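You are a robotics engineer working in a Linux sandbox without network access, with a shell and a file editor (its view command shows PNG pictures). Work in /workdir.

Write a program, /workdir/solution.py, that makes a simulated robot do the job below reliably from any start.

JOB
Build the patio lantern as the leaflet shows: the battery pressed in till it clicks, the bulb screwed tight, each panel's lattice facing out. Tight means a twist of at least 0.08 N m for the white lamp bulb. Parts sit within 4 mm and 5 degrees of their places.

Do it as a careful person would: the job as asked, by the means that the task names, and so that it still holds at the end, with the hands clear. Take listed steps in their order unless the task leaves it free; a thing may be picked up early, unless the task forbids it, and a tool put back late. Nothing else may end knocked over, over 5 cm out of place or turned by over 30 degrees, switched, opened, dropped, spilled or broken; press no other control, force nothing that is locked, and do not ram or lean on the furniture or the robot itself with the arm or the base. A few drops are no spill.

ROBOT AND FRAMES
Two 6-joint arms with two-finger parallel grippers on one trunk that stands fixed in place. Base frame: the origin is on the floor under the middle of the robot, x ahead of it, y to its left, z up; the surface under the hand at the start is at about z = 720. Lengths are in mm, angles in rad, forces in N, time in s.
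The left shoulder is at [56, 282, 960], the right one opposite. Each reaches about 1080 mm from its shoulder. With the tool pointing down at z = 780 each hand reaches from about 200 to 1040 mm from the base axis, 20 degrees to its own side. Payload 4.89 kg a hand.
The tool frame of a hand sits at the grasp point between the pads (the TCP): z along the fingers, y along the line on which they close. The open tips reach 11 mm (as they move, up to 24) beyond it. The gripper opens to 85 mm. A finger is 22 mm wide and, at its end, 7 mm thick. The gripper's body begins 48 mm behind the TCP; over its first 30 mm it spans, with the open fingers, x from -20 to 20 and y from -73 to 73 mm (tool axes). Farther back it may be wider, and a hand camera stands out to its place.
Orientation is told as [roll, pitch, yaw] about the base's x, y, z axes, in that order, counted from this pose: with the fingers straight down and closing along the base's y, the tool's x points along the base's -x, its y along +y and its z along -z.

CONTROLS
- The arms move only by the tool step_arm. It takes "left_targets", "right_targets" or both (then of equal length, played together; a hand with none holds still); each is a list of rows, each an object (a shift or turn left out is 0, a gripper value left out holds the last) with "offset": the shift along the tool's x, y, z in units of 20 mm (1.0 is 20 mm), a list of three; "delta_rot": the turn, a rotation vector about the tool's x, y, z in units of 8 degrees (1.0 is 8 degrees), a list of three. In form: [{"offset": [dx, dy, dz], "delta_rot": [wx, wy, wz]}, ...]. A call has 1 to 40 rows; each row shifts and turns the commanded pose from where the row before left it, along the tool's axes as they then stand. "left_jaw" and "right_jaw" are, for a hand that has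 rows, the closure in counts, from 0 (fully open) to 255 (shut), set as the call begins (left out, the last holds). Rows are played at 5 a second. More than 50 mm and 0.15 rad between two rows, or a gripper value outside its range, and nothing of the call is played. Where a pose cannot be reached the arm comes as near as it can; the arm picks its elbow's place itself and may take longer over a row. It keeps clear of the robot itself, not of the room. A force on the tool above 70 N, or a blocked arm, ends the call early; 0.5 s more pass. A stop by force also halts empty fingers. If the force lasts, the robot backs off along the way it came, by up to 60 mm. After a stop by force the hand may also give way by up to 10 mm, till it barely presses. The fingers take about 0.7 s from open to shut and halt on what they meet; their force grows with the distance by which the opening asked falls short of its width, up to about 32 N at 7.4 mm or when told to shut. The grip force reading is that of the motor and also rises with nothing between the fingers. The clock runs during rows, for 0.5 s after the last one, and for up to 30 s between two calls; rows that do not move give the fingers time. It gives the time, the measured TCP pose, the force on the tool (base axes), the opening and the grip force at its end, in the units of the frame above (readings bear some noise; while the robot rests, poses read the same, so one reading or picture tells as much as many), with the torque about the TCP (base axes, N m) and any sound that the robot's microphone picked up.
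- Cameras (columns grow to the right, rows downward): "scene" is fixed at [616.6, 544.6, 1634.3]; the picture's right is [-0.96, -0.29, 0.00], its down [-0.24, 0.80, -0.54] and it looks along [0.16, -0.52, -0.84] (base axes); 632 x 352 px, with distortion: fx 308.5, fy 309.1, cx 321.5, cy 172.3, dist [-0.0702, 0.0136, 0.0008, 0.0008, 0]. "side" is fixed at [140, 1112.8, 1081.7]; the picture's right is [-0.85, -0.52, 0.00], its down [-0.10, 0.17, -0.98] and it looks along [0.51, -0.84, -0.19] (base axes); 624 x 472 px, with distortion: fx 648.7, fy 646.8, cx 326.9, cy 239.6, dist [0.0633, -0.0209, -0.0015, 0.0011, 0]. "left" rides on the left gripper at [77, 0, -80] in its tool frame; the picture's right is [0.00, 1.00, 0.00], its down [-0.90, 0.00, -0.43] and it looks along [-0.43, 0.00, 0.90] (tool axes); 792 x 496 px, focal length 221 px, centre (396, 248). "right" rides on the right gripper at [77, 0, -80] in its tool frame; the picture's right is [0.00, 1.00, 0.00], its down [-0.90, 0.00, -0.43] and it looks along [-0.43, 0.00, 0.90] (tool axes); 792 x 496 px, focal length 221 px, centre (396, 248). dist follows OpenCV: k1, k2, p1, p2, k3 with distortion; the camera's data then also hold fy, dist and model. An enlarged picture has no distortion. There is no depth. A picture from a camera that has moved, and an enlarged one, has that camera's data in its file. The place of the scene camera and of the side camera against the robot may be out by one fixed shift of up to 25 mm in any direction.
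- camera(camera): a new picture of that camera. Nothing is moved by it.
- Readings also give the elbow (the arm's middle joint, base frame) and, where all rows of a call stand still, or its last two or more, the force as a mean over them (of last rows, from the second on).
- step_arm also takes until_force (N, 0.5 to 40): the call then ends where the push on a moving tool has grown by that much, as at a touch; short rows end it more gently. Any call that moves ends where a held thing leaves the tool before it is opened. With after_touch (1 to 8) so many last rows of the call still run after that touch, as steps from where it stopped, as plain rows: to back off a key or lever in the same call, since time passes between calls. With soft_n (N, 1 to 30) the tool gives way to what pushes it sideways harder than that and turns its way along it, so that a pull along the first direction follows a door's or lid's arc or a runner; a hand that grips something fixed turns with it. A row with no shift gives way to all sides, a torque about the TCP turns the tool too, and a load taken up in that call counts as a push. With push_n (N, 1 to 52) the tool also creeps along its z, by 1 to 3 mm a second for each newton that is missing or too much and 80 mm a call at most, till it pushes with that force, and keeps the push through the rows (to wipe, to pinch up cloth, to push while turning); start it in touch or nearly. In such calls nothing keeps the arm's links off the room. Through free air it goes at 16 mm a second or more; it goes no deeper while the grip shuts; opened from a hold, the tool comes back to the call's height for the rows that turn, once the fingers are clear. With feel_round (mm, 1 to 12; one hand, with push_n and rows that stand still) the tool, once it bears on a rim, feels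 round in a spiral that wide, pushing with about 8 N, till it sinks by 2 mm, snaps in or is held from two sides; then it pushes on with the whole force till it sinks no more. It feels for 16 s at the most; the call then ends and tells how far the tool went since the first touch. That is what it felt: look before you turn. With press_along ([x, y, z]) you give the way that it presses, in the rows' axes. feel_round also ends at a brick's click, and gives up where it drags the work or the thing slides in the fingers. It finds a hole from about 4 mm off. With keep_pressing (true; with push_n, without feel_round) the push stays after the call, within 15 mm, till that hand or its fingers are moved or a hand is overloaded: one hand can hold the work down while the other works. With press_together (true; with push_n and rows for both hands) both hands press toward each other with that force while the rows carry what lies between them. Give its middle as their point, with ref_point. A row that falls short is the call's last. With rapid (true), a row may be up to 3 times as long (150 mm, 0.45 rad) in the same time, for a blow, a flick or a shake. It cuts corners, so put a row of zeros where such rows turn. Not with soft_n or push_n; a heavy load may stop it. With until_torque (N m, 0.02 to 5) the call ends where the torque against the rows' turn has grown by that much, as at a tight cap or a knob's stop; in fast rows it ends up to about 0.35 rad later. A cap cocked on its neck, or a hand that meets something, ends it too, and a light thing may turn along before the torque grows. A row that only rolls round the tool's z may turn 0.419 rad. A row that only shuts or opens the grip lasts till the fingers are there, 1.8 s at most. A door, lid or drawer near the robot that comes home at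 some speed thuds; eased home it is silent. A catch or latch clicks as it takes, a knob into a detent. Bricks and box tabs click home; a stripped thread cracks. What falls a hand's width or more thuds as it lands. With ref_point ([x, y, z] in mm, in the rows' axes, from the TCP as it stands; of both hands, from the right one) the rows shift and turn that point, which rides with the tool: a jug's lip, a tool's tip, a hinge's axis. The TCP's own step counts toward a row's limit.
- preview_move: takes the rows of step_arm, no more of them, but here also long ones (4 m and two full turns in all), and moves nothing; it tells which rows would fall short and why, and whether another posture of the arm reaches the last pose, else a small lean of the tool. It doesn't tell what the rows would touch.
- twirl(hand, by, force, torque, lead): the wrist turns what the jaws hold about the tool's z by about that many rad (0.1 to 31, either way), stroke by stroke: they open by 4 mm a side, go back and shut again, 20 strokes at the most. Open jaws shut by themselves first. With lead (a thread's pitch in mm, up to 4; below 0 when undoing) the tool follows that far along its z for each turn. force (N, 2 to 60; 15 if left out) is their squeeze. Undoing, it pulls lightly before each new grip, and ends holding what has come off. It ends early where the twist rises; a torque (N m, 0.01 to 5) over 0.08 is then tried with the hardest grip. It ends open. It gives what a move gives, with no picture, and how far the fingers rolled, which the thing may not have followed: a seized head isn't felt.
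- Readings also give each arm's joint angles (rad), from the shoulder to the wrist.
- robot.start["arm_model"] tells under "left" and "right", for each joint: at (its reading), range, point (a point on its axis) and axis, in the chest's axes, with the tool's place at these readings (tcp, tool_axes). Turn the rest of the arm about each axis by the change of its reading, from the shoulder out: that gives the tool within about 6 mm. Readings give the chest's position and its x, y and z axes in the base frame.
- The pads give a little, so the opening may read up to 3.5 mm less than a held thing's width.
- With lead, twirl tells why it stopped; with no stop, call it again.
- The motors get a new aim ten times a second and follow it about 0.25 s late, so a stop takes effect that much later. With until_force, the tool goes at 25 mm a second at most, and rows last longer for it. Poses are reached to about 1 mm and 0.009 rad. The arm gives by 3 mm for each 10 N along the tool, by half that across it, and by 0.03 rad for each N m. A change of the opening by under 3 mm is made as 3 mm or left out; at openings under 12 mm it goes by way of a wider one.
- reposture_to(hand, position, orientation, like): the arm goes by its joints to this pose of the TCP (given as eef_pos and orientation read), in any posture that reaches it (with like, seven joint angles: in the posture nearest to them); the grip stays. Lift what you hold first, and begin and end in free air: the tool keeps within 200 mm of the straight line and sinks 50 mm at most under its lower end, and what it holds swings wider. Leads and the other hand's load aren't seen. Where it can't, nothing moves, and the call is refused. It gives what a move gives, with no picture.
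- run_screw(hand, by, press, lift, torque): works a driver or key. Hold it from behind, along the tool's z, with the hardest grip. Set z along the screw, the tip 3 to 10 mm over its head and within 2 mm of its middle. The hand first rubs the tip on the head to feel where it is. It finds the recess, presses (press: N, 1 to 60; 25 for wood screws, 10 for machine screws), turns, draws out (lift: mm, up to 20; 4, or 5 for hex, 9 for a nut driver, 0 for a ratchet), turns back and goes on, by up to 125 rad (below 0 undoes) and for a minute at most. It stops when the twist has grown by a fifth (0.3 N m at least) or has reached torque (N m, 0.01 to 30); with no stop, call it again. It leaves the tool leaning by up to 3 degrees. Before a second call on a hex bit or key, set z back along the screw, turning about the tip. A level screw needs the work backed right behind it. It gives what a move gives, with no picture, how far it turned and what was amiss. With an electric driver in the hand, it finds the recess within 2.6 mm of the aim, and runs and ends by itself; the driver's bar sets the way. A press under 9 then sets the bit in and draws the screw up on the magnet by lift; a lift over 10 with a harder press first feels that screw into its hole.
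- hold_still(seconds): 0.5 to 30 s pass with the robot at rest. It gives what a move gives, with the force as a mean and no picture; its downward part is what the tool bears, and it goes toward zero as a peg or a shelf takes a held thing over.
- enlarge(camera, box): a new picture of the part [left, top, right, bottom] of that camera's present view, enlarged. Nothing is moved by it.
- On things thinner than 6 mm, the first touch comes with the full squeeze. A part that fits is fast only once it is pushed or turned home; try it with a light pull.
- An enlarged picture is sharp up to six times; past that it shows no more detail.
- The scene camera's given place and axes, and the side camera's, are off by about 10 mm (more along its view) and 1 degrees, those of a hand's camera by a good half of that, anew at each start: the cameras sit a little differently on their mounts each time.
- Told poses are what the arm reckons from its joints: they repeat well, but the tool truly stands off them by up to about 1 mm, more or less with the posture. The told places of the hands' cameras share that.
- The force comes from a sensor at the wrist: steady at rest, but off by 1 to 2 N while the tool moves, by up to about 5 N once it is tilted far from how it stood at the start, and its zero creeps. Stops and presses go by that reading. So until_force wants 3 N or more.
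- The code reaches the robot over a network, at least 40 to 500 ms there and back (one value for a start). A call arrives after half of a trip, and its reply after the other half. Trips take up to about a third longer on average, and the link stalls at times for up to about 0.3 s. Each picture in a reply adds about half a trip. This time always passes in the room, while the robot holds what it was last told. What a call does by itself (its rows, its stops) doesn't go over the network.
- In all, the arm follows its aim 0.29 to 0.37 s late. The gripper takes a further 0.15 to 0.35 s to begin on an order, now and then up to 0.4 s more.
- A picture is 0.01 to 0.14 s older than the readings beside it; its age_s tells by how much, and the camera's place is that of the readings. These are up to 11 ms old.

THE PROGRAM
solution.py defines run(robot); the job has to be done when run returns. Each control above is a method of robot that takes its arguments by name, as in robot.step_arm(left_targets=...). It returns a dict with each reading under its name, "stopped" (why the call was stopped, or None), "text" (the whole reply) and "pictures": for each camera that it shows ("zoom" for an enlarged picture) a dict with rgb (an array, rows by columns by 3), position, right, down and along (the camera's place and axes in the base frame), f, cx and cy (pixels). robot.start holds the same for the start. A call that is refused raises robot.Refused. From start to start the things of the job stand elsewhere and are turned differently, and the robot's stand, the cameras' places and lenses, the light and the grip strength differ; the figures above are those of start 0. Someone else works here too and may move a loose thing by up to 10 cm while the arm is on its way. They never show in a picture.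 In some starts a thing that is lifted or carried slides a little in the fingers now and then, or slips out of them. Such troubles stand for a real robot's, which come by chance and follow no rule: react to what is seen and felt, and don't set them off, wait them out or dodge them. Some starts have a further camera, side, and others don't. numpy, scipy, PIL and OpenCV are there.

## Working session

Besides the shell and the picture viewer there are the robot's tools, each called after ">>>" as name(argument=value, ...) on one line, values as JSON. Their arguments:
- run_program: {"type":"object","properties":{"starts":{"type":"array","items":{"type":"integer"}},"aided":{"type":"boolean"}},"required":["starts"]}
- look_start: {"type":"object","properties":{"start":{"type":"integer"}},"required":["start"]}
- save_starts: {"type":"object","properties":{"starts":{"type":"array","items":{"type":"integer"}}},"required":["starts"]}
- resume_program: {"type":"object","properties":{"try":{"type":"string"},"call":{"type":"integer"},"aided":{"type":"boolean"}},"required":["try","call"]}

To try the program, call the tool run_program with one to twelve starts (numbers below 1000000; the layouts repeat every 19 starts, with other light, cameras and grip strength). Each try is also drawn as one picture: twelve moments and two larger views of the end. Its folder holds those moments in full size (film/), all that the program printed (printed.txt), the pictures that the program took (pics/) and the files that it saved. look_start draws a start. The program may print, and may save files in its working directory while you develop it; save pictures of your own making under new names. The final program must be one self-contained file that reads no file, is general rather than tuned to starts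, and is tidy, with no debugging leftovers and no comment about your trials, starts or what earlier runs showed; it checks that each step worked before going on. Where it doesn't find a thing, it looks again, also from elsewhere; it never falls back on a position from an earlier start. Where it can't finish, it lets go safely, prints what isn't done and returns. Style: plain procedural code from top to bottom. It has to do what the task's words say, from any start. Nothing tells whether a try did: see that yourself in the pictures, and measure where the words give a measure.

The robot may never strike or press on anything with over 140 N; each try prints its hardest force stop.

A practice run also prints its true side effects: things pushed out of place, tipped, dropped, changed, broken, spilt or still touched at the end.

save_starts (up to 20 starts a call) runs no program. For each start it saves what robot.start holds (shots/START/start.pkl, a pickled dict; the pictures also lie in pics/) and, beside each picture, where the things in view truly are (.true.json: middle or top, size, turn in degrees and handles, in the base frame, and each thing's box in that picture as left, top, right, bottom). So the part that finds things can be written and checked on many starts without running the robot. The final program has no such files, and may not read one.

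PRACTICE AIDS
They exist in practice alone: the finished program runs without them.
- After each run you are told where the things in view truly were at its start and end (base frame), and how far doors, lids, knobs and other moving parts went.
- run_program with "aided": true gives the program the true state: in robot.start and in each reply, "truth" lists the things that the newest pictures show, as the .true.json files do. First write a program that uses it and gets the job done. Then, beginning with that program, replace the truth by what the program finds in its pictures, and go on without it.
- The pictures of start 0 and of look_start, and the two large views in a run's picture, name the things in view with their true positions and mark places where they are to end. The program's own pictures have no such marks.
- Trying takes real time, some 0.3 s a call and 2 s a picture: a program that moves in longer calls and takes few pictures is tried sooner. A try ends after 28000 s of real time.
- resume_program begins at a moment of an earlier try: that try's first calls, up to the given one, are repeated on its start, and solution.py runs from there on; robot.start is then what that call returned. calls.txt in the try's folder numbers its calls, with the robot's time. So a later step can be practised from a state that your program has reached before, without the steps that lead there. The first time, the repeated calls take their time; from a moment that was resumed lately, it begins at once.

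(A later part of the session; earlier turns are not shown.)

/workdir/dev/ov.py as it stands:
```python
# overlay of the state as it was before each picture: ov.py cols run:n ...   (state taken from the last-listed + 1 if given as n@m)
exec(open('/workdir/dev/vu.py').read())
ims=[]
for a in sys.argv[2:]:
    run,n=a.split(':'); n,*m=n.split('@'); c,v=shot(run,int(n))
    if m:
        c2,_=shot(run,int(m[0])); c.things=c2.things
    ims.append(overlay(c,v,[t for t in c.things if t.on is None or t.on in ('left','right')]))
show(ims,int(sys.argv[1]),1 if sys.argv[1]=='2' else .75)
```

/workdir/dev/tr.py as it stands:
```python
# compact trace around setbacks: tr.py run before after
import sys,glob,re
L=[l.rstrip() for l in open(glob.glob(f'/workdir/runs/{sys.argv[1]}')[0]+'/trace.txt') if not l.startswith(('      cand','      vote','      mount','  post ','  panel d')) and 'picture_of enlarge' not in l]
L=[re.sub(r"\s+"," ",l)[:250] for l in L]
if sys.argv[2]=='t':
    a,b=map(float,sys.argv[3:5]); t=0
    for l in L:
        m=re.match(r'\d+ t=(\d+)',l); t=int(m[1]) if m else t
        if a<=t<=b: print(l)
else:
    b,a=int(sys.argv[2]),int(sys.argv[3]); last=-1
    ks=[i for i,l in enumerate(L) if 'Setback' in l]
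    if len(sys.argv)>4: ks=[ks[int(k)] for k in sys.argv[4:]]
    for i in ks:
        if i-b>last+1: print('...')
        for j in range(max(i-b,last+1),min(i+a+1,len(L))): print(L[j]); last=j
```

```bash
cd /workdir; cat dev/vu.py; ls runs; for d in runs/018_start*; do echo "== $d"; cat $d/printed.txt | uniq -c | head -40; done
```

```text
# offline vision helpers
import sys,pickle,glob,time,json,copy
from PIL import Image
exec(''.join(open(f'/workdir/src/{f}.py').read() for f in ('p1_model','p2_motion','p3_vision','p3b_looking')))
np.set_printoptions(precision=2,suppress=True,linewidth=170)
def overlay(cell,view,things,reach=.8):
    im=np.clip(view.rgb,0,255).astype(np.uint8).copy()
    for t in things:
        e=edges_seen(cell,view,t)
        if not len(e): continue
        _,m,sc=match_edges(view,e,reach)
        for q,mm,s in zip(pixels(view,e[:,:3]),m,sc): cv2.circle(im,(int((q[0]-.5)*8),int((q[1]-.5)*8)),9,(0,255,0) if abs(mm)<.4+.8*s else (255,0,0),-1,cv2.LINE_AA,3)
    return im
def show(ims,cols=2,scale=1.):
    sys.path.insert(0,'/workdir/dev'); from mont import mont; mont(ims,'/workdir/tmp/m.png',cols,scale)
NAMES={'base':'lantern base','battery':'green battery pack','bulb':'white lamp bulb','post':'grooved post','panel':'lattice panel','roof':'lantern roof','post holder':'post holder','panel holder':'panel holder','leaflet':'leaflet'}
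def shot(run,n):
    c,h,p,T=pickle.load(open(glob.glob(f'/workdir/runs/{run}')[0]+f'/v{n:04d}.pkl','rb')); v=view_from(c,h,p); v.n=n; v.truth=T
    return c,v
def soft(c,views,t):
    tot=n=0
    for v in views:
        e=edges_seen(c,v,t)
        if len(e):
            _,m,s=match_edges(v,e,1.2); tot+=np.nansum(np.exp(-.5*(m/(.15+.4*s))**2)); n+=len(e)
    return tot/max(n,1)
def tune(data,setm,p,step,fit,rounds=3):
    def f(p):
        setm(p); r=[]
        for c,vs,t in data:
            keep=[x.pose for x in c.things]; fit(c,vs,t); r.append(soft(c,vs,t))
            for x,P in zip(c.things,keep): x.pose=P
        return np.mean(r)
    best=f(p); print('start',best)
    for r in range(rounds):
        for k in step:
            for d in (1,-1):
                while True:
                    q=dict(p); q[k]+=d*step[k]/2**r; v=f(q)
                    if v>best+1e-4: best,p=v,q
                    else: break
        print(round(best,3),p)
    setm(p); return p
002_start0
003_start0
004_start1
005_start14
006_start7
007_start14
008_start0
008_start1
008_start10
008_start2
008_start3
008_start4
008_start5
008_start6
008_start8
008_start9
009_start0
010_start0
011_start0
012_start1
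012_start10
012_start2
012_start3
012_start4
012_start5
012_start6
012_start7
012_start8
012_start9
013_start0
013_start5
014_start0
014_start7
015_start11
015_start3
015_start7
015_start9
016_start3
017_start0
017_start1
017_start10
017_start11
017_start12
017_start2
017_start4
017_start5
017_start6
017_start7
017_start8
017_start9
018_start0
018_start13
018_start14
018_start15
018_start16
018_start17
018_start18
018_start20
018_start21
018_start22
018_start23
018_start7
== runs/018_start0
      1 Setback: the battery slipped out of the fingers.
      1 Setback: the battery is not where it was.
      1 Setback: the bulb slipped out of the fingers.
      9 Setback: there is no place for the base from which the lantern can be built.
      1 Not fitted: bulb, post, post, post, post, panel, panel, panel, panel, roof.
== runs/018_start13
      1 Setback: the panel slipped out of the fingers.
      3 Setback: the panel cannot be got hold of.
      1 Setback: the panel could not be lined up.
      1 Setback: the panel does not go in.
      2 Setback: the left hand was stopped on its way.
      1 Setback: the panel slipped out of the fingers.
      2 Setback: the left hand was stopped on its way.
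      1 Not fitted: panel, panel, panel, panel, roof.
== runs/018_start14
      1 Setback: the battery slipped out of the fingers.
      1 Setback: the panel slipped out of the fingers.
      1 Setback: the panel does not keep still.
      1 Setback: the panel slipped out of the fingers.
      2 Setback: the panel does not go in.
      8 Setback: the left hand was stopped on its way.
      1 Setback: the panel does not go in.
      1 Not fitted: panel, panel, roof.
== runs/018_start15
      1 Setback: the panel slipped out of the fingers.
      1 Setback: the fingers met something on the way to the panel.
      2 Setback: the panel cannot be got hold of.
      2 Setback: the panel slipped out of the fingers.
      1 Setback: the panel holder is not where it was.
      1 Setback: the panel slipped out of the fingers.
      1 Setback: the panel is not where it was.
     10 Setback: the panel cannot be got hold of.
      1 Not fitted: panel, roof.
== runs/018_start16
      1 Setback: the panel slipped out of the fingers.
      3 Setback: the panel cannot be got hold of.
      1 Setback: the panel slipped out of the fingers.
      3 Setback: the panel cannot be got hold of.
      1 Setback: the panel slipped out of the fingers.
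      1 Setback: the panel cannot be got hold of.
      1 Not fitted: panel, panel, panel, panel, roof.
== runs/018_start17
      2 Setback: the panel slipped out of the fingers.
      1 Setback: the roof could not be lined up.
      1 The lantern is built.
== runs/018_start18
      1 Setback: there is no clear way for the panel.
      1 Setback: the panel slipped out of the fingers.
      1 Setback: the roof is not where it was.
      1 The lantern is built.
== runs/018_start20
      1 Setback: the battery slipped out of the fingers.
      9 Setback: there is no place for the base from which the lantern can be built.
      1 Not fitted: battery, bulb, post, post, post, post, panel, panel, panel, panel, roof.
== runs/018_start21
      1 Setback: the battery slipped out of the fingers.
      1 Setback: the battery is not where it was.
      8 Setback: there is no place for the base from which the lantern can be built.
      1 Not fitted: battery, bulb, post, post, post, post, panel, panel, panel, panel, roof.
== runs/018_start22
      4 Setback: the post slipped out of the fingers.
      1 The lantern is built.
== runs/018_start23
      1 Setback: the bulb slipped out of the fingers.
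      1 Setback: the bulb cannot be seen anywhere.
      1 Setback: the battery slipped out of the fingers.
      3 Setback: the battery could not be stood up.
      4 Setback: there is no place for the base from which the lantern can be built.
      1 Not fitted: battery, bulb, post, post, post, post, panel, panel, panel, panel, roof.
== runs/018_start7
      1 Setback: the bulb could not be lined up.
      1 Setback: the panel slipped out of the fingers.
      3 Setback: the panel cannot be got hold of.
      1 Setback: the panel does not sit right.
      3 Setback: the panel cannot be got hold of.
      1 Setback: the panel slipped out of the fingers.
      1 Setback: the panel does not go in.
      1 Not fitted: panel, panel, panel, roof.
```

```bash
cd /workdir && python3 dev/tr.py 018_start0 12 14 0 1 2; echo; echo =========; python3 dev/tr.py 018_start21 12 14 0 1 | cut -c1-220
```

```text
...
92 t=243 l pick_up/reach_for/travel 4 [678.4 345.1 937. ] F [0.4 1.1 1.4] o 82.1
93 t=249 l pick_up/reach_for/travel 27 {'left_jaw': 117} [669.6 331. 933.9] F [ 0.5 0.7 -0.3] o 46.0
94 t=255 l pick_up/reach_for/travel 6 {'until_force': 15} [669.8 330.9 813.5] F [0.4 0.6 0.6] o 46.0
 fit [95] battery 1.00 d=[-1.4 -0.4 -0. ] yaw=0.2 tilt=0.0/0
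96 t=256 l reach_for/go/glide 2 [671. 331.4 799.2] F [0.3 0.6 0.5] o 46.0
97 t=258 l install/pick_up/glide 7 {'until_force': 8} [671.1 331.3 764. ] F [0.5 0.4 0.4] o 46.0
98 t=260 l close_on/close_on/set_jaws 2 {'left_jaw': 255} [671.1 331.3 764.2] F [0.4 0.5 1.3] o 22.1
99 t=262 l pick_up/go/glide 7 [670.9 331.3 813.5] F [-0.4 1.2 -1.3] o 22.1 HELD battery d=[-0.9 -0.2 0.3] tilt=0/0
100 t=263 l insert/carry/travel 1 [670.9 331.3 813.6] F [-0.4 1.3 -1.1] o 22.1 HELD battery d=[-0.8 -0.2 0.4] tilt=0/0
>>> DROP battery 50
101 t=265 l insert/carry/travel 3 {'left_jaw': 161} [670.9 331.3 813.6] F [-0.4 1.2 -0.2] o 31.3 HELD battery d=[-0.6 -0.1 49.4] tilt=0/0
102 t=267 l insert/carry/travel 4 {'left_jaw': 255} [670.9 331.3 813.6] F [-0.5 1.2 -0.3] o 0.0 HELD battery d=[-0.6 -0.1 49.4] tilt=0/0
>>> Setback: the battery slipped out of the fingers.
103 t=268 l get_clear/set_jaws 2 {'left_jaw': 195} [670.9 331.3 813.6] F [-0.3 1.3 -0.4] o 20.0
104 t=270 l get_clear 2 [670.3 330.9 849.8] F [ 0.6 0.5 -0.1] o 20.0
left mount [-5. -2. 6.] [-0.11, -0.37, -0.39]
right mount [-3.7 0.1 2. ] [-0.33, -0.31, -0.56]
 base d=[-0.5 -0.6 0.6] yaw=0.7 tilt=0.0/0
 leaflet d=[-4.2 0.5 -0. ] yaw=-0.1 tilt=30.0/0
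 panel holder d=[-0.4 -0.3 -0.3] yaw=0.6 tilt=0.0/0
 roof d=[ 1.1 -1.3 0. ] yaw=-0.2 tilt=0.0/0
 battery lost
 bulb d=[-0.3 -2. 0. ] yaw=2.7 tilt=90.0/90
105 t=271 l look_round/look_round/travel 3 [670.5 331.2 945.5] F [-0.5 0.2 -0.2] o 20.0
106 t=275 l look_round/look_round/travel 15 [ 632.7 435. 1020.4] F [0.2 1. 0.6] o 20.0
108 t=279 l look_round/look_round/travel 19 [ 541.9 331.2 1020.5] F [ 0.4 1.4 -0.3] o 20.0
110 t=284 l look_round/look_round/travel 20 [ 631.7 226.8 1019.9] F [ 0.4 0.8 -0.2] o 20.0
112 t=291 l look_round/look_round/travel 27 [ 697.1 330.6 1060.2] F [-0.1 0. 0.2] o 20.0
 look_round battery None [670.2 330.3 720.1] [ 0. -0.1 10. ] d=[-0.8 -0.8 0.1] yaw=0.5 tilt=0.5/0 cpu 4
115 t=298 l pick_up/reach_for/travel 10 {'left_jaw': 117} [669.9 329.5 934.9] F [0.8 1. 0.9] o 46.0
116 t=304 l pick_up/reach_for/travel 6 {'until_force': 15} [670.2 329.5 814.5] F [0.8 0.8 0.7] o 46.0
 fit [117] battery 0.00 d=[-43.8 -52.8 0.1] yaw=-0.5 tilt=0.5/0
>>> Setback: the battery is not where it was.
118 t=305 l get_clear 2 [670.2 329.5 850.7] F [0.4 0.5 0.7] o 46.0
left mount [-5. -2. 6.] [-0.11, -0.37, -0.39]
right mount [-3.7 0.1 2. ] [-0.33, -0.31, -0.56]
 base d=[-0.5 -0.6 0.6] yaw=0.7 tilt=0.0/0
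 leaflet d=[-4.2 0.5 -0. ] yaw=-0.1 tilt=30.0/0
 panel holder d=[-0.4 -0.3 -0.3] yaw=0.6 tilt=0.0/0
 roof d=[ 1.1 -1.3 0. ] yaw=-0.2 tilt=0.0/0
 battery lost
 bulb d=[-0.3 -2. 0. ] yaw=2.7 tilt=90.0/90
119 t=306 l look_round/look_round/travel 3 [670.5 329.8 934.1] F [ 0.9 0.2 -0.2] o 46.0
120 t=310 l look_round/look_round/travel 14 [ 632.9 434.2 1020.3] F [ 0.7 0.8 -0.2] o 46.0
122 t=314 l look_round/look_round/travel 19 [ 542.1 331.1 1020.7] F [ 1.7 1.2 -0.1] o 46.0
123 t=316 l travel/settle/glide 2 [ 541.7 329.6 1019.7] F [0.9 0.9 0.1] o 46.0
125 t=321 l look_round/look_round/travel 20 [ 632.6 225.9 1019.9] F [ 0. 1.6 -0.6] o 46.0
...
157 t=390 l pick_up/reach_for/travel 4 [785.6 81.7 943.5] F [-0.3 1.3 -0.5] o 43.9
158 t=399 l pick_up/reach_for/travel 40 {'left_jaw': 75} [669.8 55.9 941. ] F [0.6 0.5 0.4] o 60.0
159 t=402 l pick_up/reach_for/travel 13 {'left_jaw': 75} [633.5 49.7 942. ] F [0.6 0.1 0.6] o 60.0
160 t=409 l pick_up/reach_for/travel 6 {'until_force': 15} [634.1 49.5 798.5] F [0.4 0.2 1. ] o 60.0
 fit [161] bulb 0.88 d=[-0.1 -1. 0.1] yaw=2.7 tilt=90.0/90
162 t=411 l reach_for/go/glide 2 [633.7 50.7 783. ] F [0.3 0.8 0.8] o 60.0
163 t=413 l transfer/pick_up/glide 8 {'until_force': 8} [633.7 50.4 748.1] F [0.1 0.4 1.8] o 60.0
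164 t=415 l close_on/close_on/set_jaws 2 {'left_jaw': 255} [633.7 50.5 748.3] F [1.2 1.1 1.7] o 35.6
165 t=416 l pick_up/go/glide 5 [634. 50.5 798.5] F [0.4 0.3 0.3] o 35.6 HELD bulb d=[0.8 0.4 0. ] tilt=90/90
>>> DROP bulb 50
166 t=418 l pick_up/go/glide 3 {'left_jaw': 121} [634. 50.5 798.5] F [0.4 0.3 0.5] o 45.3 HELD bulb d=[18.3 4.2 47.9] tilt=92/90
167 t=420 l pick_up/go/glide 4 {'left_jaw': 255} [634. 50.5 798.4] F [0.3 0.2 0.7] o 0.0 HELD bulb d=[18.3 4.2 47.8] tilt=92/90
>>> Setback: the bulb slipped out of the fingers.
168 t=422 l get_clear/set_jaws 2 {'left_jaw': 195} [634. 50.5 798.4] F [0.4 0.3 0.6] o 20.0
169 t=423 l get_clear 2 [634.3 50.4 834.8] F [0.1 0.5 0.2] o 20.0
left mount [-5. -2. 6.] [-0.11, -0.37, -0.39]
right mount [-3.7 0.1 2. ] [-0.33, -0.31, -0.56]
 base d=[-0.7 -0.5 0.3] yaw=-0.3 tilt=0.0/0
 leaflet d=[-4.2 0.5 -0. ] yaw=-0.1 tilt=30.0/0
 panel holder d=[-0.4 -0.3 -0.3] yaw=0.6 tilt=0.0/0
 roof d=[ 1.1 -1.3 0. ] yaw=-0.2 tilt=0.0/0
 battery d=[-0.6 -0.7 -0.3] yaw=-0.3 tilt=0.0/1
 bulb lost
>>> Setback: there is no place for the base from which the lantern can be built.
170 t=438 l get_clear 2 [634.2 50.5 870.6] F [0.6 0.6 0.1] o 20.0
left mount [-5. -2. 6.] [-0.11, -0.37, -0.39]
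right mount [-3.7 0.1 2. ] [-0.33, -0.31, -0.56]

=========
...
96 t=294 r pick_up/reach_for/travel 6 {'until_force': 15} [ 672.4 -152.1 813.9] F [0. 0.4 1.3] o 45.9
97 t=296 r travel/settle/glide 2 [ 672. -150.2 814. ] F [-0.2 -0.3 1. ] o 45.9
 fit [98] battery 1.00 d=[ 1. -0.2 -0.1] yaw=0.4 tilt=0.0/0
99 t=298 r reach_for/go/glide 2 [ 672.4 -151.2 799. ] F [0.3 0.3 1.1] o 45.9
100 t=300 r install/pick_up/glide 7 {'until_force': 8} [ 672.2 -151.2 763.9] F [0.3 0. 0.9] o 45.9
101 t=302 r close_on/close_on/set_jaws 2 {'right_jaw': 255} [ 672.2 -151.1 764. ] F [0.3 0.3 1. ] o 22.1
102 t=305 r pick_up/go/glide 7 [ 672. -151.2 813.8] F [-0.2 0.1 -0.5] o 22.1 HELD battery d=[ 0.4 0.7 -0.3] tilt=0/0
103 t=307 r insert/carry/travel 4 [ 672.3 -151.4 957.4] F [-0.3 0. -1. ] o 22.1 HELD battery d=[0.6 1. 0.3] tilt=0/0
104 t=310 r insert/carry/travel 10 [725.6 33.4 959.8] F [ 0.5 -0.3 -0.5] o 22.1 HELD battery d=[ 0.2 0.6 -0.3] tilt=0/0
>>> DROP battery 1
105 t=312 r insert/carry/travel 3 {'right_jaw': 161} [725.2 33.3 959.8] F [ 0.2 -0.1 0.7] o 31.3 HELD battery d=[ -1.2 -5.2 176.7] tilt=48/0 ['heard: thud']
106 t=314 r insert/carry/travel 4 {'right_jaw': 255} [725.2 33.3 959.8] F [ 0.3 -0.2 0.5] o 0.0 HELD battery d=[ -1.2 -5.2 176.7] tilt=48/0
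>>> Setback: the battery slipped out of the fingers.
107 t=316 r get_clear/set_jaws 2 {'right_jaw': 195} [725.2 33.3 959.8] F [ 0.2 -0.1 0.5] o 20.1
108 t=317 r get_clear 2 [725.2 33. 995.3] F [0.2 0. 0.5] o 20.1
left mount [-2.5 -4.6 13. ] [0.15, 0.78, -0.15]
right mount [0.6 0.1 2.5] [0.28, 0.23, 0.35]
 base d=[-0.8 -1. 0.3] yaw=0.7 tilt=0.0/0
 leaflet d=[-3.7 0.6 0.1] yaw=0.7 tilt=30.0/0
 panel holder d=[-0.4 -0.5 -0.1] yaw=0.3 tilt=0.0/0
 roof d=[-15.4 -67.5 0.1] yaw=-3.2 tilt=0.0/0
 battery lost
 bulb d=[2.1 1.1 0. ] yaw=1.9 tilt=90.0/90
109 t=320 r look_round/look_round/travel 9 [ 687.8 -71.4 1019.6] F [-0.5 -0.5 1. ] o 20.1
111 t=325 r look_round/look_round/travel 16 [ 597.1 32.6 1020.1] F [ 0.6 -2.6 0.5] o 20.1
113 t=332 r look_round/look_round/travel 24 [ 666.9 116.3 1019.8] F [ 0.5 -0.3 -0.1] o 20.1
115 t=338 r look_round/look_round/travel 26 [ 732.5 32.3 1059.7] F [-0.2 0.5 0.4] o 20.1
 look_round battery lost [725.3 33. 719.7] [-0. 0. 10.] d=[ -5.7 -1. -19.3] yaw=0.6 tilt=0.2/48 cpu 4
117 t=346 l find/man_lookout/travel 14 [ 619.5 200.4 1231.2] F [0. 0.9 0.1] o 61.2
118 t=350 r find/man_lookout/travel 11 [ 620.6 -200.4 1229.4] F [0.6 0.5 0.9] o 20.1
123 t=357 l find/man_lookout/travel 9 [ 849.9 199.5 1061.1] F [0.5 0.4 0.4] o 61.2
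124 t=360 r find/man_lookout/travel 9 [ 850.4 -200.5 1058.5] F [0.1 0.5 0. ] o 20.1
125 t=361 r travel/settle/glide 2 [ 849.4 -199.9 1060.8] F [0.5 0.1 1. ] o 20.1
130 t=370 r take_hand/park/travel 19 [ 471.6 -541. 1079. ] F [ 0.3 -0.4 0.9] o 20.1
131 t=371 r travel/settle/glide 2 [ 470. -539.8 1079.8] F [ 0. -0.9 0.8] o 20.1
132 t=377 l pick_up/reach_for/travel 25 {'left_jaw': 5} [999.2 582.2 938.9] F [-0.9 -0.8 -1.2] o 84.0
133 t=385 l pick_up/reach_for/travel 6 {'until_force': 15} [1010.7 583.5 795. ] F [-0.3 -0.4 -0.8] o 84.0
 fit [134] battery 0.11 d=[276.7 549.7 -26. ] yaw=77.8 tilt=90.0/48
>>> Setback: the battery is not where it was.
135 t=387 l get_clear 2 [1011.6 583.3 830.7] F [-0.5 0. -1.3] o 84.0
left mount [-2.5 -4.6 13. ] [0.15, 0.78, -0.15]
right mount [0.6 0.1 2.5] [0.28, 0.23, 0.35]
 base d=[-0.8 -1. 0.3] yaw=0.7 tilt=0.0/0
 leaflet d=[-3.7 0.6 0.1] yaw=0.7 tilt=30.0/0
 panel holder d=[-0.4 -0.5 -0.1] yaw=0.3 tilt=0.0/0
 roof d=[-15.4 -67.5 0.1] yaw=-3.2 tilt=0.0/0
 battery lost
 bulb d=[2.1 1.1 0. ] yaw=1.9 tilt=90.0/90
>>> Setback: there is no place for the base from which the lantern can be built.
136 t=401 l get_clear 2 [1011.3 583.3 867. ] F [-0.6 -0.1 -1.4] o 84.0
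137 t=402 l look_round/look_round/travel 2 [999.4 581.1 939. ] F [-0.7 0. -1.5] o 84.0
138 t=411 l look_round/look_round/travel 40 [ 802.3 -110.6 1002.6] F [0.8 0. 0.1] o 84.0
139 t=414 l look_round/look_round/travel 8 [ 705.4 -205.9 1019.8] F [1.4 1. 0.9] o 84.0
```

```bash
cd /workdir && grep -l "slipped" runs/0{08,09,10,11,12,13,14,15,16,17}*/printed.txt | while read f; do echo "$f: $(grep slipped $f | uniq -c | tr '\n' ' ')"; done; echo; ls -d runs/0{08,09,10,11,12,13,14,15,16,17}* | wc -l; for r in 018_start13 018_start14 018_start15 018_start16 018_start17 018_start18 018_start7 018_start22; do echo "== $r"; grep -E "DROP|slipped|look_round (panel|post|batt|bulb|roof)" runs/$r/trace.txt | cut -c1-170; done
```

```text
runs/014_start0/printed.txt:       1 Setback: the battery slipped out of the fingers.       1 Setback: the panel slipped out of the fingers. 
runs/015_start9/printed.txt:       1 Setback: the base slipped out of the fingers. 
runs/017_start0/printed.txt:       1 Setback: the roof slipped out of the fingers. 
runs/017_start2/printed.txt:       1 Setback: the battery slipped out of the fingers. 
runs/017_start8/printed.txt:       1 Setback: the post slipped out of the fingers.       1 Setback: the roof slipped out of the fingers. 

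44
== 018_start13
>>> DROP panel 35
>>> Setback: the panel slipped out of the fingers.
      look_round panel lost [852.5 177.4 720.3] [-0.1 -0.5 10. ] d=[ 1.1  1.2 -7.3] yaw=0.4 tilt=2.7/7 cpu 6
      look_round roof None [ 726.5 -272.2  719.2] [-0.  0. 10.] d=[ 0.5 -1.1 -0.8] yaw=0.1 tilt=0.2/0 cpu 8
      look_round panel lost [1098.7   55.   722.1] [10.  -0.2 -0. ] d=[ 317.2 -119.3  -74.9] yaw=101.0 tilt=90.0/7 cpu 2
>>> DROP panel 45
>>> Setback: the panel slipped out of the fingers.
== 018_start14
>>> Setback: the battery slipped out of the fingers.
      look_round battery None [502.1 288.  730.7] [ 6. -8. -0.] d=[-1.1  0.6 -0.4] yaw=-0.2 tilt=90.1/90 cpu 4
>>> DROP panel 45
>>> Setback: the panel slipped out of the fingers.
      look_round panel None [707.4 218.6 747.7] [-0.3 -1.   9.9] d=[-1.9 -1.4 19.8] yaw=0.7 tilt=6.1/7 cpu 6
>>> DROP panel 30
>>> DROP panel 60
>>> Setback: the panel slipped out of the fingers.
      look_round panel None [742.  316.  750.7] [-3.4 -9.4 -0. ] d=[-0.8  0.7  0.7] yaw=-180.0 tilt=90.0/90 cpu 5
== 018_start15
>>> DROP panel 60
>>> Setback: the panel slipped out of the fingers.
      look_round panel None [812.6 133.7 751.4] [-2.  -9.8  0.1] d=[ 0.5 -0.3  1.4] yaw=-179.7 tilt=89.2/89 cpu 7
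      look_round panel None [981.1  61.2 727. ] [ 4.9 -0.1  8.7] d=[182.2 -84.3  -9.4] yaw=-57.5 tilt=29.4/4 cpu 7
      look_round roof None [ 633.3 -319.4  719.6] [ 0. -0. 10.] d=[ 1.4  0.5 -0.4] yaw=0.5 tilt=0.1/0 cpu 8
      look_round panel None [984.4  60.  728.6] [ 4.9 -0.2  8.7] d=[185.2 -86.1  -7.6] yaw=-59.5 tilt=29.1/4 cpu 4
>>> DROP panel 40
>>> Setback: the panel slipped out of the fingers.
      look_round panel None [812.2 141.6 750.7] [-2.2 -9.7  0.2] d=[-0.2  1.8  0.9] yaw=-179.8 tilt=89.0/89 cpu 6
>>> DROP panel 45
>>> Setback: the panel slipped out of the fingers.
      look_round panel None [836.6 151.6 747.4] [0.5 1.  9.9] d=[ 0.8  3.3 19.5] yaw=1.2 tilt=6.2/7 cpu 5
>>> DROP panel 50
>>> Setback: the panel slipped out of the fingers.
      look_round panel None [870.2 243.5 766.5] [ 4.   8.5 -3.4] d=[-1.   0.8 -1.8] yaw=-0.1 tilt=109.6/109 cpu 5
      look_round roof None [ 632.  -318.8  718.9] [ 0.  0. 10.] d=[ 0.1  1.2 -1.1] yaw=0.7 tilt=0.2/0 cpu 6
      look_round panel None [828.  272.1 763.7] [ 4.1  8.6 -3.1] d=[-0.6  1.9 -0.6] yaw=0.6 tilt=107.9/108 cpu 5
      look_round panel None [986.2 -38.9 725.9] [ 5.  -0.   8.7] d=[246.8  24.  -32.8] yaw=174.0 tilt=29.9/0 cpu 5
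      look_round roof None [ 632.  -318.8  719. ] [ 0.  0. 10.] d=[ 0.2  1.3 -1. ] yaw=0.7 tilt=0.3/0 cpu 6
      look_round panel None [ 981.6 -137.6  728.6] [ 5.2 -0.1  8.5] d=[243.9 -75.  -31.1] yaw=172.9 tilt=31.5/0 cpu 4
      look_round roof None [ 631.8 -319.1  719.2] [ 0.  0. 10.] d=[-0.1  0.9 -0.8] yaw=0.7 tilt=0.3/0 cpu 6
      look_round panel None [ 982.9 -139.9  724.6] [5.  0.  8.7] d=[243.6 -76.9 -34.2] yaw=173.0 tilt=30.0/0 cpu 4
      look_round roof None [ 632.  -318.7  719. ] [ 0.  0. 10.] d=[ 0.1  1.4 -1. ] yaw=0.7 tilt=0.2/0 cpu 6
      look_round panel None [979.5 -40.8 729.5] [ 4.9 -0.   8.7] d=[239.3  22.2 -28.8] yaw=168.1 tilt=29.1/0 cpu 3
== 018_start16
>>> DROP panel 50
>>> Setback: the panel slipped out of the fingers.
      look_round panel None [886.7  91.4 753.8] [ 3.4 -9.1 -2.2] d=[ 0.1 -0.1  1.3] yaw=-179.8 tilt=102.9/103 cpu 6
      look_round roof None [ 740.1 -357.2  719.3] [ 0.  0. 10.] d=[ 1.2 -1.1 -0.7] yaw=-0.8 tilt=0.2/0 cpu 6
      look_round panel None [887.3  91.  753.7] [ 3.4 -9.1 -2.2] d=[ 0.7 -0.5  1.2] yaw=-179.8 tilt=102.9/103 cpu 6
>>> DROP panel 60
>>> Setback: the panel slipped out of the fingers.
      look_round panel None [873.8 147.7 771.6] [ 2.8 -9.3 -2.2] d=[ 0.3 -1.1  1.1] yaw=179.8 tilt=102.8/103 cpu 6
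      look_round roof None [ 740.2 -357.3  719.4] [ 0.  0. 10.] d=[ 1.3 -1.2 -0.6] yaw=-0.8 tilt=0.2/0 cpu 5
      look_round panel None [874.  148.1 770.5] [ 2.8 -9.3 -2.3] d=[ 0.6 -0.7 -0.2] yaw=179.9 tilt=103.1/103 cpu 4
>>> DROP panel 30
>>> Setback: the panel slipped out of the fingers.
      look_round roof None [ 739.9 -357.3  719.3] [ 0.  0. 10.] d=[ 1.  -1.2 -0.7] yaw=-0.8 tilt=0.2/0 cpu 5
      look_round panel None [874.5 146.1 770.5] [ 2.7 -9.4 -2.2] d=[-0.6 -1.  -0. ] yaw=179.3 tilt=102.9/103 cpu 5
== 018_start17
>>> DROP panel 100
>>> Setback: the panel slipped out of the fingers.
      look_round panel None [823.3 206.3 751.6] [-1.9 -9.8  0.2] d=[ 1.2 -2.   1.7] yaw=-179.9 tilt=89.1/89 cpu 6
>>> DROP panel 90
>>> Setback: the panel slipped out of the fingers.
      look_round panel None [864.  334.3 745.7] [-0.3 -1.1  9.9] d=[-0.2 -2.6 17.7] yaw=0.1 tilt=6.7/7 cpu 6
== 018_start18
>>> DROP panel 0.3
>>> Setback: the panel slipped out of the fingers.
      look_round panel lost [830.4 228.4 721.6] [ 0.1 -0.4 10. ] d=[-15.1 -83.4  -5.9] yaw=-50.0 tilt=2.3/4 cpu 6
      look_round roof None [ 680.3 -407.9  719.3] [ 0.  0. 10.] d=[ 0.4  0.2 -0.7] yaw=0.6 tilt=0.3/0 cpu 7
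== 018_start7
>>> DROP panel 0.6
>>> Setback: the panel slipped out of the fingers.
      look_round panel None [674.8 309.1 756.4] [ 9.6  2.7 -0.8] d=[ -1.5  -2.  -46.1] yaw=90.5 tilt=94.5/4 cpu 6
      look_round roof None [ 637.6 -300.3  719.6] [-0.  0. 10.] d=[ 1.5 -0.2 -0.4] yaw=-0.3 tilt=0.2/0 cpu 8
      look_round panel None [669.8 354.8 748.9] [9.7 2.5 0.3] d=[  9.  -15.8 -46. ] yaw=89.4 tilt=88.3/4 cpu 6
      look_round panel None [928.4 190.1 727.6] [ 4.9 -0.1  8.7] d=[181.4  46.2  12.2] yaw=114.4 tilt=29.3/74 cpu 7
      look_round roof None [ 637.4 -300.2  719.6] [-0.  0. 10.] d=[ 1.4 -0.2 -0.4] yaw=-0.3 tilt=0.1/0 cpu 7
      look_round panel None [921.9 -10.2 726.7] [ 5.  -0.1  8.6] d=[124.8 -53.2 -32.2] yaw=-179.6 tilt=30.2/4 cpu 5
>>> DROP panel 1
>>> Setback: the panel slipped out of the fingers.
      look_round roof None [ 637.3 -300.6  719.7] [-0.  0. 10.] d=[ 1.3 -0.5 -0.3] yaw=-0.3 tilt=0.2/0 cpu 7
      look_round panel None [800.8 177.1 767. ] [ 6.7  7.1 -2.3] d=[ 1.1 -0.6  0.3] yaw=-176.2 tilt=103.1/103 cpu 5
== 018_start22
>>> DROP post 70
>>> Setback: the post slipped out of the fingers.
      look_round post None [ 857.7 -158.5  729.9] [ 0.  0. 10.] d=[ 1.   0.5 -0.1] yaw=-0.3 tilt=0.2/0 cpu 6
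>>> DROP post 50
>>> Setback: the post slipped out of the fingers.
      look_round post None [ 866.9 -219.5  729.9] [-0.  0. 10.] d=[ 0.9  0.6 -0.1] yaw=-0.7 tilt=0.0/0 cpu 6
>>> DROP post 0.7
>>> Setback: the post slipped out of the fingers.
      look_round post None [775.2 -13.  750.2] [-0. -0. 10.] d=[1.2 0.8 0.2] yaw=1.6 tilt=0.2/0 cpu 6
>>> DROP post 35
>>> Setback: the post slipped out of the fingers.
      look_round post None [ 885.6 -342.   730.1] [ 0. -0. 10.] d=[ 0.8 -0.   0.1] yaw=-1.4 tilt=0.1/0 cpu 6
```

```bash
cd /workdir && for r in 014_start0 017_start0 017_start2 017_start8 018_start14; do echo "== $r"; grep -B3 "slipped" runs/$r/trace.txt | grep -v "fit \[" | cut -c1-230 | sed 's/  */ /g' | head -9; done; grep -h "Setback" runs/008*/printed.txt runs/012*/printed.txt runs/01[0135]*/printed.txt | sort | uniq -c | sort -rn | head -20
```

```text
== 014_start0
85 t=200 l pick_up/close_on/set_jaws 2 {'left_jaw': 255} [659.6 391.7 744.3] F [-0.7 0.4 0.7] o 60.0 
86 t=202 l pick_up/go/glide 6 [659.2 391.8 794.8] F [ 1. 0.1 -0.8] o 60.0 HELD battery d=[ 0.6 -0.2 0.3] tilt=90/90 
87 t=204 l set_down/carry/travel 4 [658.9 391.7 938.8] F [0.7 0.5 0.1] o 49.2 HELD battery d=[ 94.7 3.3 168.7] tilt=90/90 ['stopped in row 4 (left hand): the held thing left the tool; the commanded pose is now the measured one'
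>>> Setback: the battery slipped out of the fingers.
--
388 t=779 l install/pick_up/glide 8 {'until_force': 8} [926.1 423. 860.8] F [0.8 1. 0.8] o 28.8 
389 t=781 l pick_up/close_on/set_jaws 2 {'left_jaw': 255} [926.2 423.2 861. ] F [1.1 1.5 0.6] o 4.4 
390 t=783 l pick_up/go/glide 7 [925.5 419.7 910.8] F [ 1.2 0.4 -1.4] o 0.0 HELD panel d=[ 2. -77.1 84.5] tilt=83/3 ['stopped in row 7 (left hand): the held thing left the tool; the commanded pose is now the measured one']
>>> Setback: the panel slipped out of the fingers.
== 017_start0
437 t=939 l travel/settle/glide 2 [ 470. 539.9 1080. ] F [ 0.3 1. -0.4] o 26.0 
438 t=940 r park/travel 2 [728.5 28.6 986.9] F [ 0.8 1.1 -3.5] o 23.9 HELD roof d=[-2.8 0.6 -6.4] tilt=14/2 
439 t=943 r park/travel 23 [ 688.8 -336.8 1064. ] F [ 0.9 0. -1.1] o 0.0 HELD roof d=[ 16.2 16. 286. ] tilt=0/3 ['heard: thud, thud', 'stopped in row 13 (right hand): the held thing left the tool; the commanded pose is now th
>>> Setback: the roof slipped out of the fingers.
== 017_start2
60 t=152 r transfer/pick_up/glide 7 {'until_force': 8} [619.2 -37.7 744.9] F [-0.3 1.2 0.6] o 85.3 
61 t=154 r pick_up/close_on/set_jaws 2 {'right_jaw': 255} [619.2 -37.7 745. ] F [-0.6 1.3 1. ] o 60.0 
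62 t=156 r pick_up/go/glide 6 [619.6 -37.8 794.7] F [-0.3 1.2 0.6] o 44.4 HELD battery d=[26.8 0.1 42. ] tilt=90/90 ['stopped in row 6 (right hand): the held thing left the tool; the commanded pose is now the measured one']
>>> Setback: the battery slipped out of the fingers.
== 017_start8
231 t=595 r install/pick_up/glide 7 {'until_force': 8} [ 859.7 -392.1 875.4] F [0.4 0.4 0.6] o 45.1 
232 t=597 r pick_up/close_on/set_jaws 2 {'right_jaw': 255} [ 859.6 -392.1 875.6] F [0.2 0.1 0.7] o 19.8 
233 t=598 r pick_up/go/glide 6 [ 859. -392.5 925.3] F [ 0.4 0. -0.4] o 0.0 HELD post d=[ 0.7 1.1 49.2] tilt=0/0 ['stopped in row 6 (right hand): the held thing left the tool; the commanded pose is now the measured one']
>>> Setback: the post slipped out of the fingers.
--
395 t=916 r pick_up/close_on/set_jaws 2 {'right_jaw': 255} [ 638.5 -329.1 778.6] F [ 0. 0.1 -0.2] o 24.0 
396 t=918 r pick_up/go/glide 6 [ 638.3 -328.8 828.3] F [ 0.4 0.4 -1.8] o 24.0 HELD roof d=[-0.2 -0.6 -0.4] tilt=0/0 
397 t=919 r insert/carry/travel 4 [ 638. -328.7 972.3] F [0. 0.2 0. ] o 0.0 HELD roof d=[ -0.8 -3.9 193.6] tilt=0/0 ['heard: thud', 'stopped in row 4 (right hand): the held thing left the tool; the commanded pose is now the m
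>>> Setback: the roof slipped out of the fingers.
== 018_start14
81 t=232 l transfer/pick_up/glide 8 {'until_force': 8} [523.4 264.8 745.2] F [0. 1.2 0.5] o 82.3 
82 t=235 l close_on/close_on/set_jaws 2 {'left_jaw': 255} [523.4 264.8 745.3] F [0. 1.1 0.4] o 60.0 
83 t=236 l pick_up/go/glide 6 [523.3 264.6 794.9] F [ 0.4 1. -0.6] o 49.2 HELD battery d=[21.7 3.9 44.3] tilt=90/90 ['stopped in row 6 (left hand): the held thing left the tool; the commanded pose is now the measured one']
>>> Setback: the battery slipped out of the fingers.
--
>>> DROP panel 45
323 t=824 l pick_up/go/glide 3 {'left_jaw': 215} [705.8 209.3 906.1] F [ 0.9 0.3 -0.5] o 12.8 HELD panel d=[-0.4 -3.4 45.6] tilt=7/3 
324 t=826 l pick_up/go/glide 4 {'left_jaw': 255} [705.8 209.3 906. ] F [ 0.7 0.4 -0.4] o 0.0 HELD panel d=[-0.4 -3.4 45.5] tilt=7/3 
>>> Setback: the panel slipped out of the fingers.
     10 Setback: the roof could not be lined up.
      8 Setback: the base is not where it was.
      3 Setback: the panel does not sit right.
      3 Setback: the bulb is not where it was.
      3 Setback: the bulb could not be stood up.
      2 Setback: the right hand was stopped on its way.
      1 Setback: the bulb does not sit right.
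      1 Setback: the battery is not where it was.
      1 Setback: the base slipped out of the fingers.
      1 <run_path>.Setback: the left hand was stopped on its way
      1 <run_path>.Setback: the battery could not be stood up
      1     raise Setback(f'the {thing.kind} could not be stood up')
      1     raise Setback(f'the {hand} hand was stopped on its way')
```

```bash
cd /workdir && ls runs/018_start13 | grep -v "^v0" ; ls runs/018_start13/film; python3 dev/tr.py 018_start13 6 30 0 | cut -c1-200 | head -60
```

```text
calls.txt
film
film.png
pics
printed.txt
solution.py
trace.txt
00_0s.png
01_41s.png
02_68s.png
03_116s.png
04_186s.png
05_260s.png
06_328s.png
07_458s.png
08_725s.png
09_966s.png
10_1073s.png
11_1213s.png
...
301 t=809 l install/pick_up/glide 8 {'until_force': 8} [851.1 172.8 860.8] F [ 0.9 1.3 -0.1] o 28.8
302 t=811 l close_on/close_on/set_jaws 2 {'left_jaw': 255} [851.1 173.2 860.9] F [1.6 2.3 0.3] o 4.5
303 t=813 l pick_up/go/glide 5 [850.9 171. 895.6] F [ 0.3 0.8 -0.5] o 4.5 HELD panel d=[ 0. -0.2 -0.1] tilt=3/3
>>> DROP panel 35
304 t=815 l pick_up/go/glide 3 {'left_jaw': 214} [850.9 171. 895.5] F [ 0.6 0.8 -0.5] o 14.1 HELD panel d=[10.2 -3.1 33.1] tilt=7/3
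305 t=818 l pick_up/go/glide 4 {'left_jaw': 255} [850.9 171. 895.5] F [ 0.6 0.7 -0.4] o 0.0 HELD panel d=[10.2 -3.1 33.1] tilt=7/3
>>> Setback: the panel slipped out of the fingers.
306 t=820 l get_clear/set_jaws 2 {'left_jaw': 195} [850.9 171. 895.5] F [ 0.3 0.7 -0.6] o 20.1
307 t=821 l get_clear 2 [850.8 170.4 931.5] F [ 0.8 1. -0.1] o 20.1
left mount [-0.3 3.3 3.6] [0.01, -0.35, -0.15]
right mount [-2.8 0.9 19.2] [0.26, -0.11, 0.51]
 base d=[-0.5 -0.4 -0. ] yaw=0.2 tilt=0.1/0
 leaflet d=[-4.1 -4.6 -0.1] yaw=-0.5 tilt=30.0/0
 panel holder d=[ 1.1 1.3 -0.2] yaw=0.1 tilt=0.0/0
 roof d=[-0.4 0.5 -0. ] yaw=0.2 tilt=0.0/0
 battery d=[ 0.2 -0.1 -0.4] yaw=0.2 tilt=0.1/0
 bulb d=[-0.6 -0.3 -0.5] yaw=0.0 tilt=0.1/0
 panel lost
308 t=822 l look_round/look_round/travel 1 [850.8 170.6 943.2] F [ 0.9 0.9 -1.1] o 20.1
309 t=826 l look_round/look_round/travel 14 [ 813.1 277.3 1020.6] F [ 0.5 0.9 -0.2] o 20.1
310 t=827 l travel/settle/glide 2 [ 815. 278.3 1019.5] F [0.2 1.1 0.6] o 20.1
312 t=833 l look_round/look_round/travel 19 [ 723.9 174. 1019.2] F [0.9 1.7 0.5] o 20.1
314 t=838 l look_round/look_round/travel 21 [ 814.8 70.3 1019.1] F [0.4 0.4 0.5] o 20.1
316 t=845 l look_round/look_round/travel 27 [ 840. 214.6 1059.2] F [0.5 0.3 0.4] o 20.1
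 look_round panel lost [852.5 177.4 720.3] [-0.1 -0.5 10. ] d=[ 1.1 1.2 -7.3] yaw=0.4 tilt=2.7/7 cpu 6
318 t=854 l find/man_lookout/travel 9 [ 620.9 200. 1230. ] F [0. 0.6 0.5] o 20.1
319 t=858 r find/man_lookout/travel 14 [ 621.1 -199.2 1228.9] F [-0.1 -0.3 -0.7] o 42.0
320 t=860 r travel/settle/glide 2 [ 620.7 -200.6 1229.5] F [ 0.3 0.5 -0.6] o 42.0
325 t=866 l find/man_lookout/travel 9 [ 850.7 200.5 1058.7] F [ 0.4 0.4 -0.2] o 20.1
326 t=867 l travel/settle/glide 2 [ 849.5 199.8 1060. ] F [ 0.4 1.1 -0.4] o 20.1
327 t=870 r find/man_lookout/travel 9 [ 849.7 -201.2 1058.6] F [-0.4 0.4 0.1] o 42.0
328 t=872 r travel/settle/glide 2 [ 850.1 -199.4 1060.2] F [ 0.4 -0.1 -0.6] o 42.0
333 t=879 l find/man_lookout/travel 15 [ 730.8 420. 1120.8] F [0.8 0.5 0.7] o 20.1
334 t=883 r find/man_lookout/travel 15 [ 730.3 -419.5 1119.8] F [ 0. 0.7 -0.8] o 42.0
>>> Setback: the panel cannot be got hold of.
338 t=889 l get_clear 2 [ 730.4 419.6 1156.2] F [0.7 1.5 0. ] o 20.1
>>> Setback: the panel cannot be got hold of.
```

```bash
cd /workdir && python3 dev/ov.py 2 018_start13:311 018_start13:313 018_start13:315 018_start13:317
```

```text
(no output)
```

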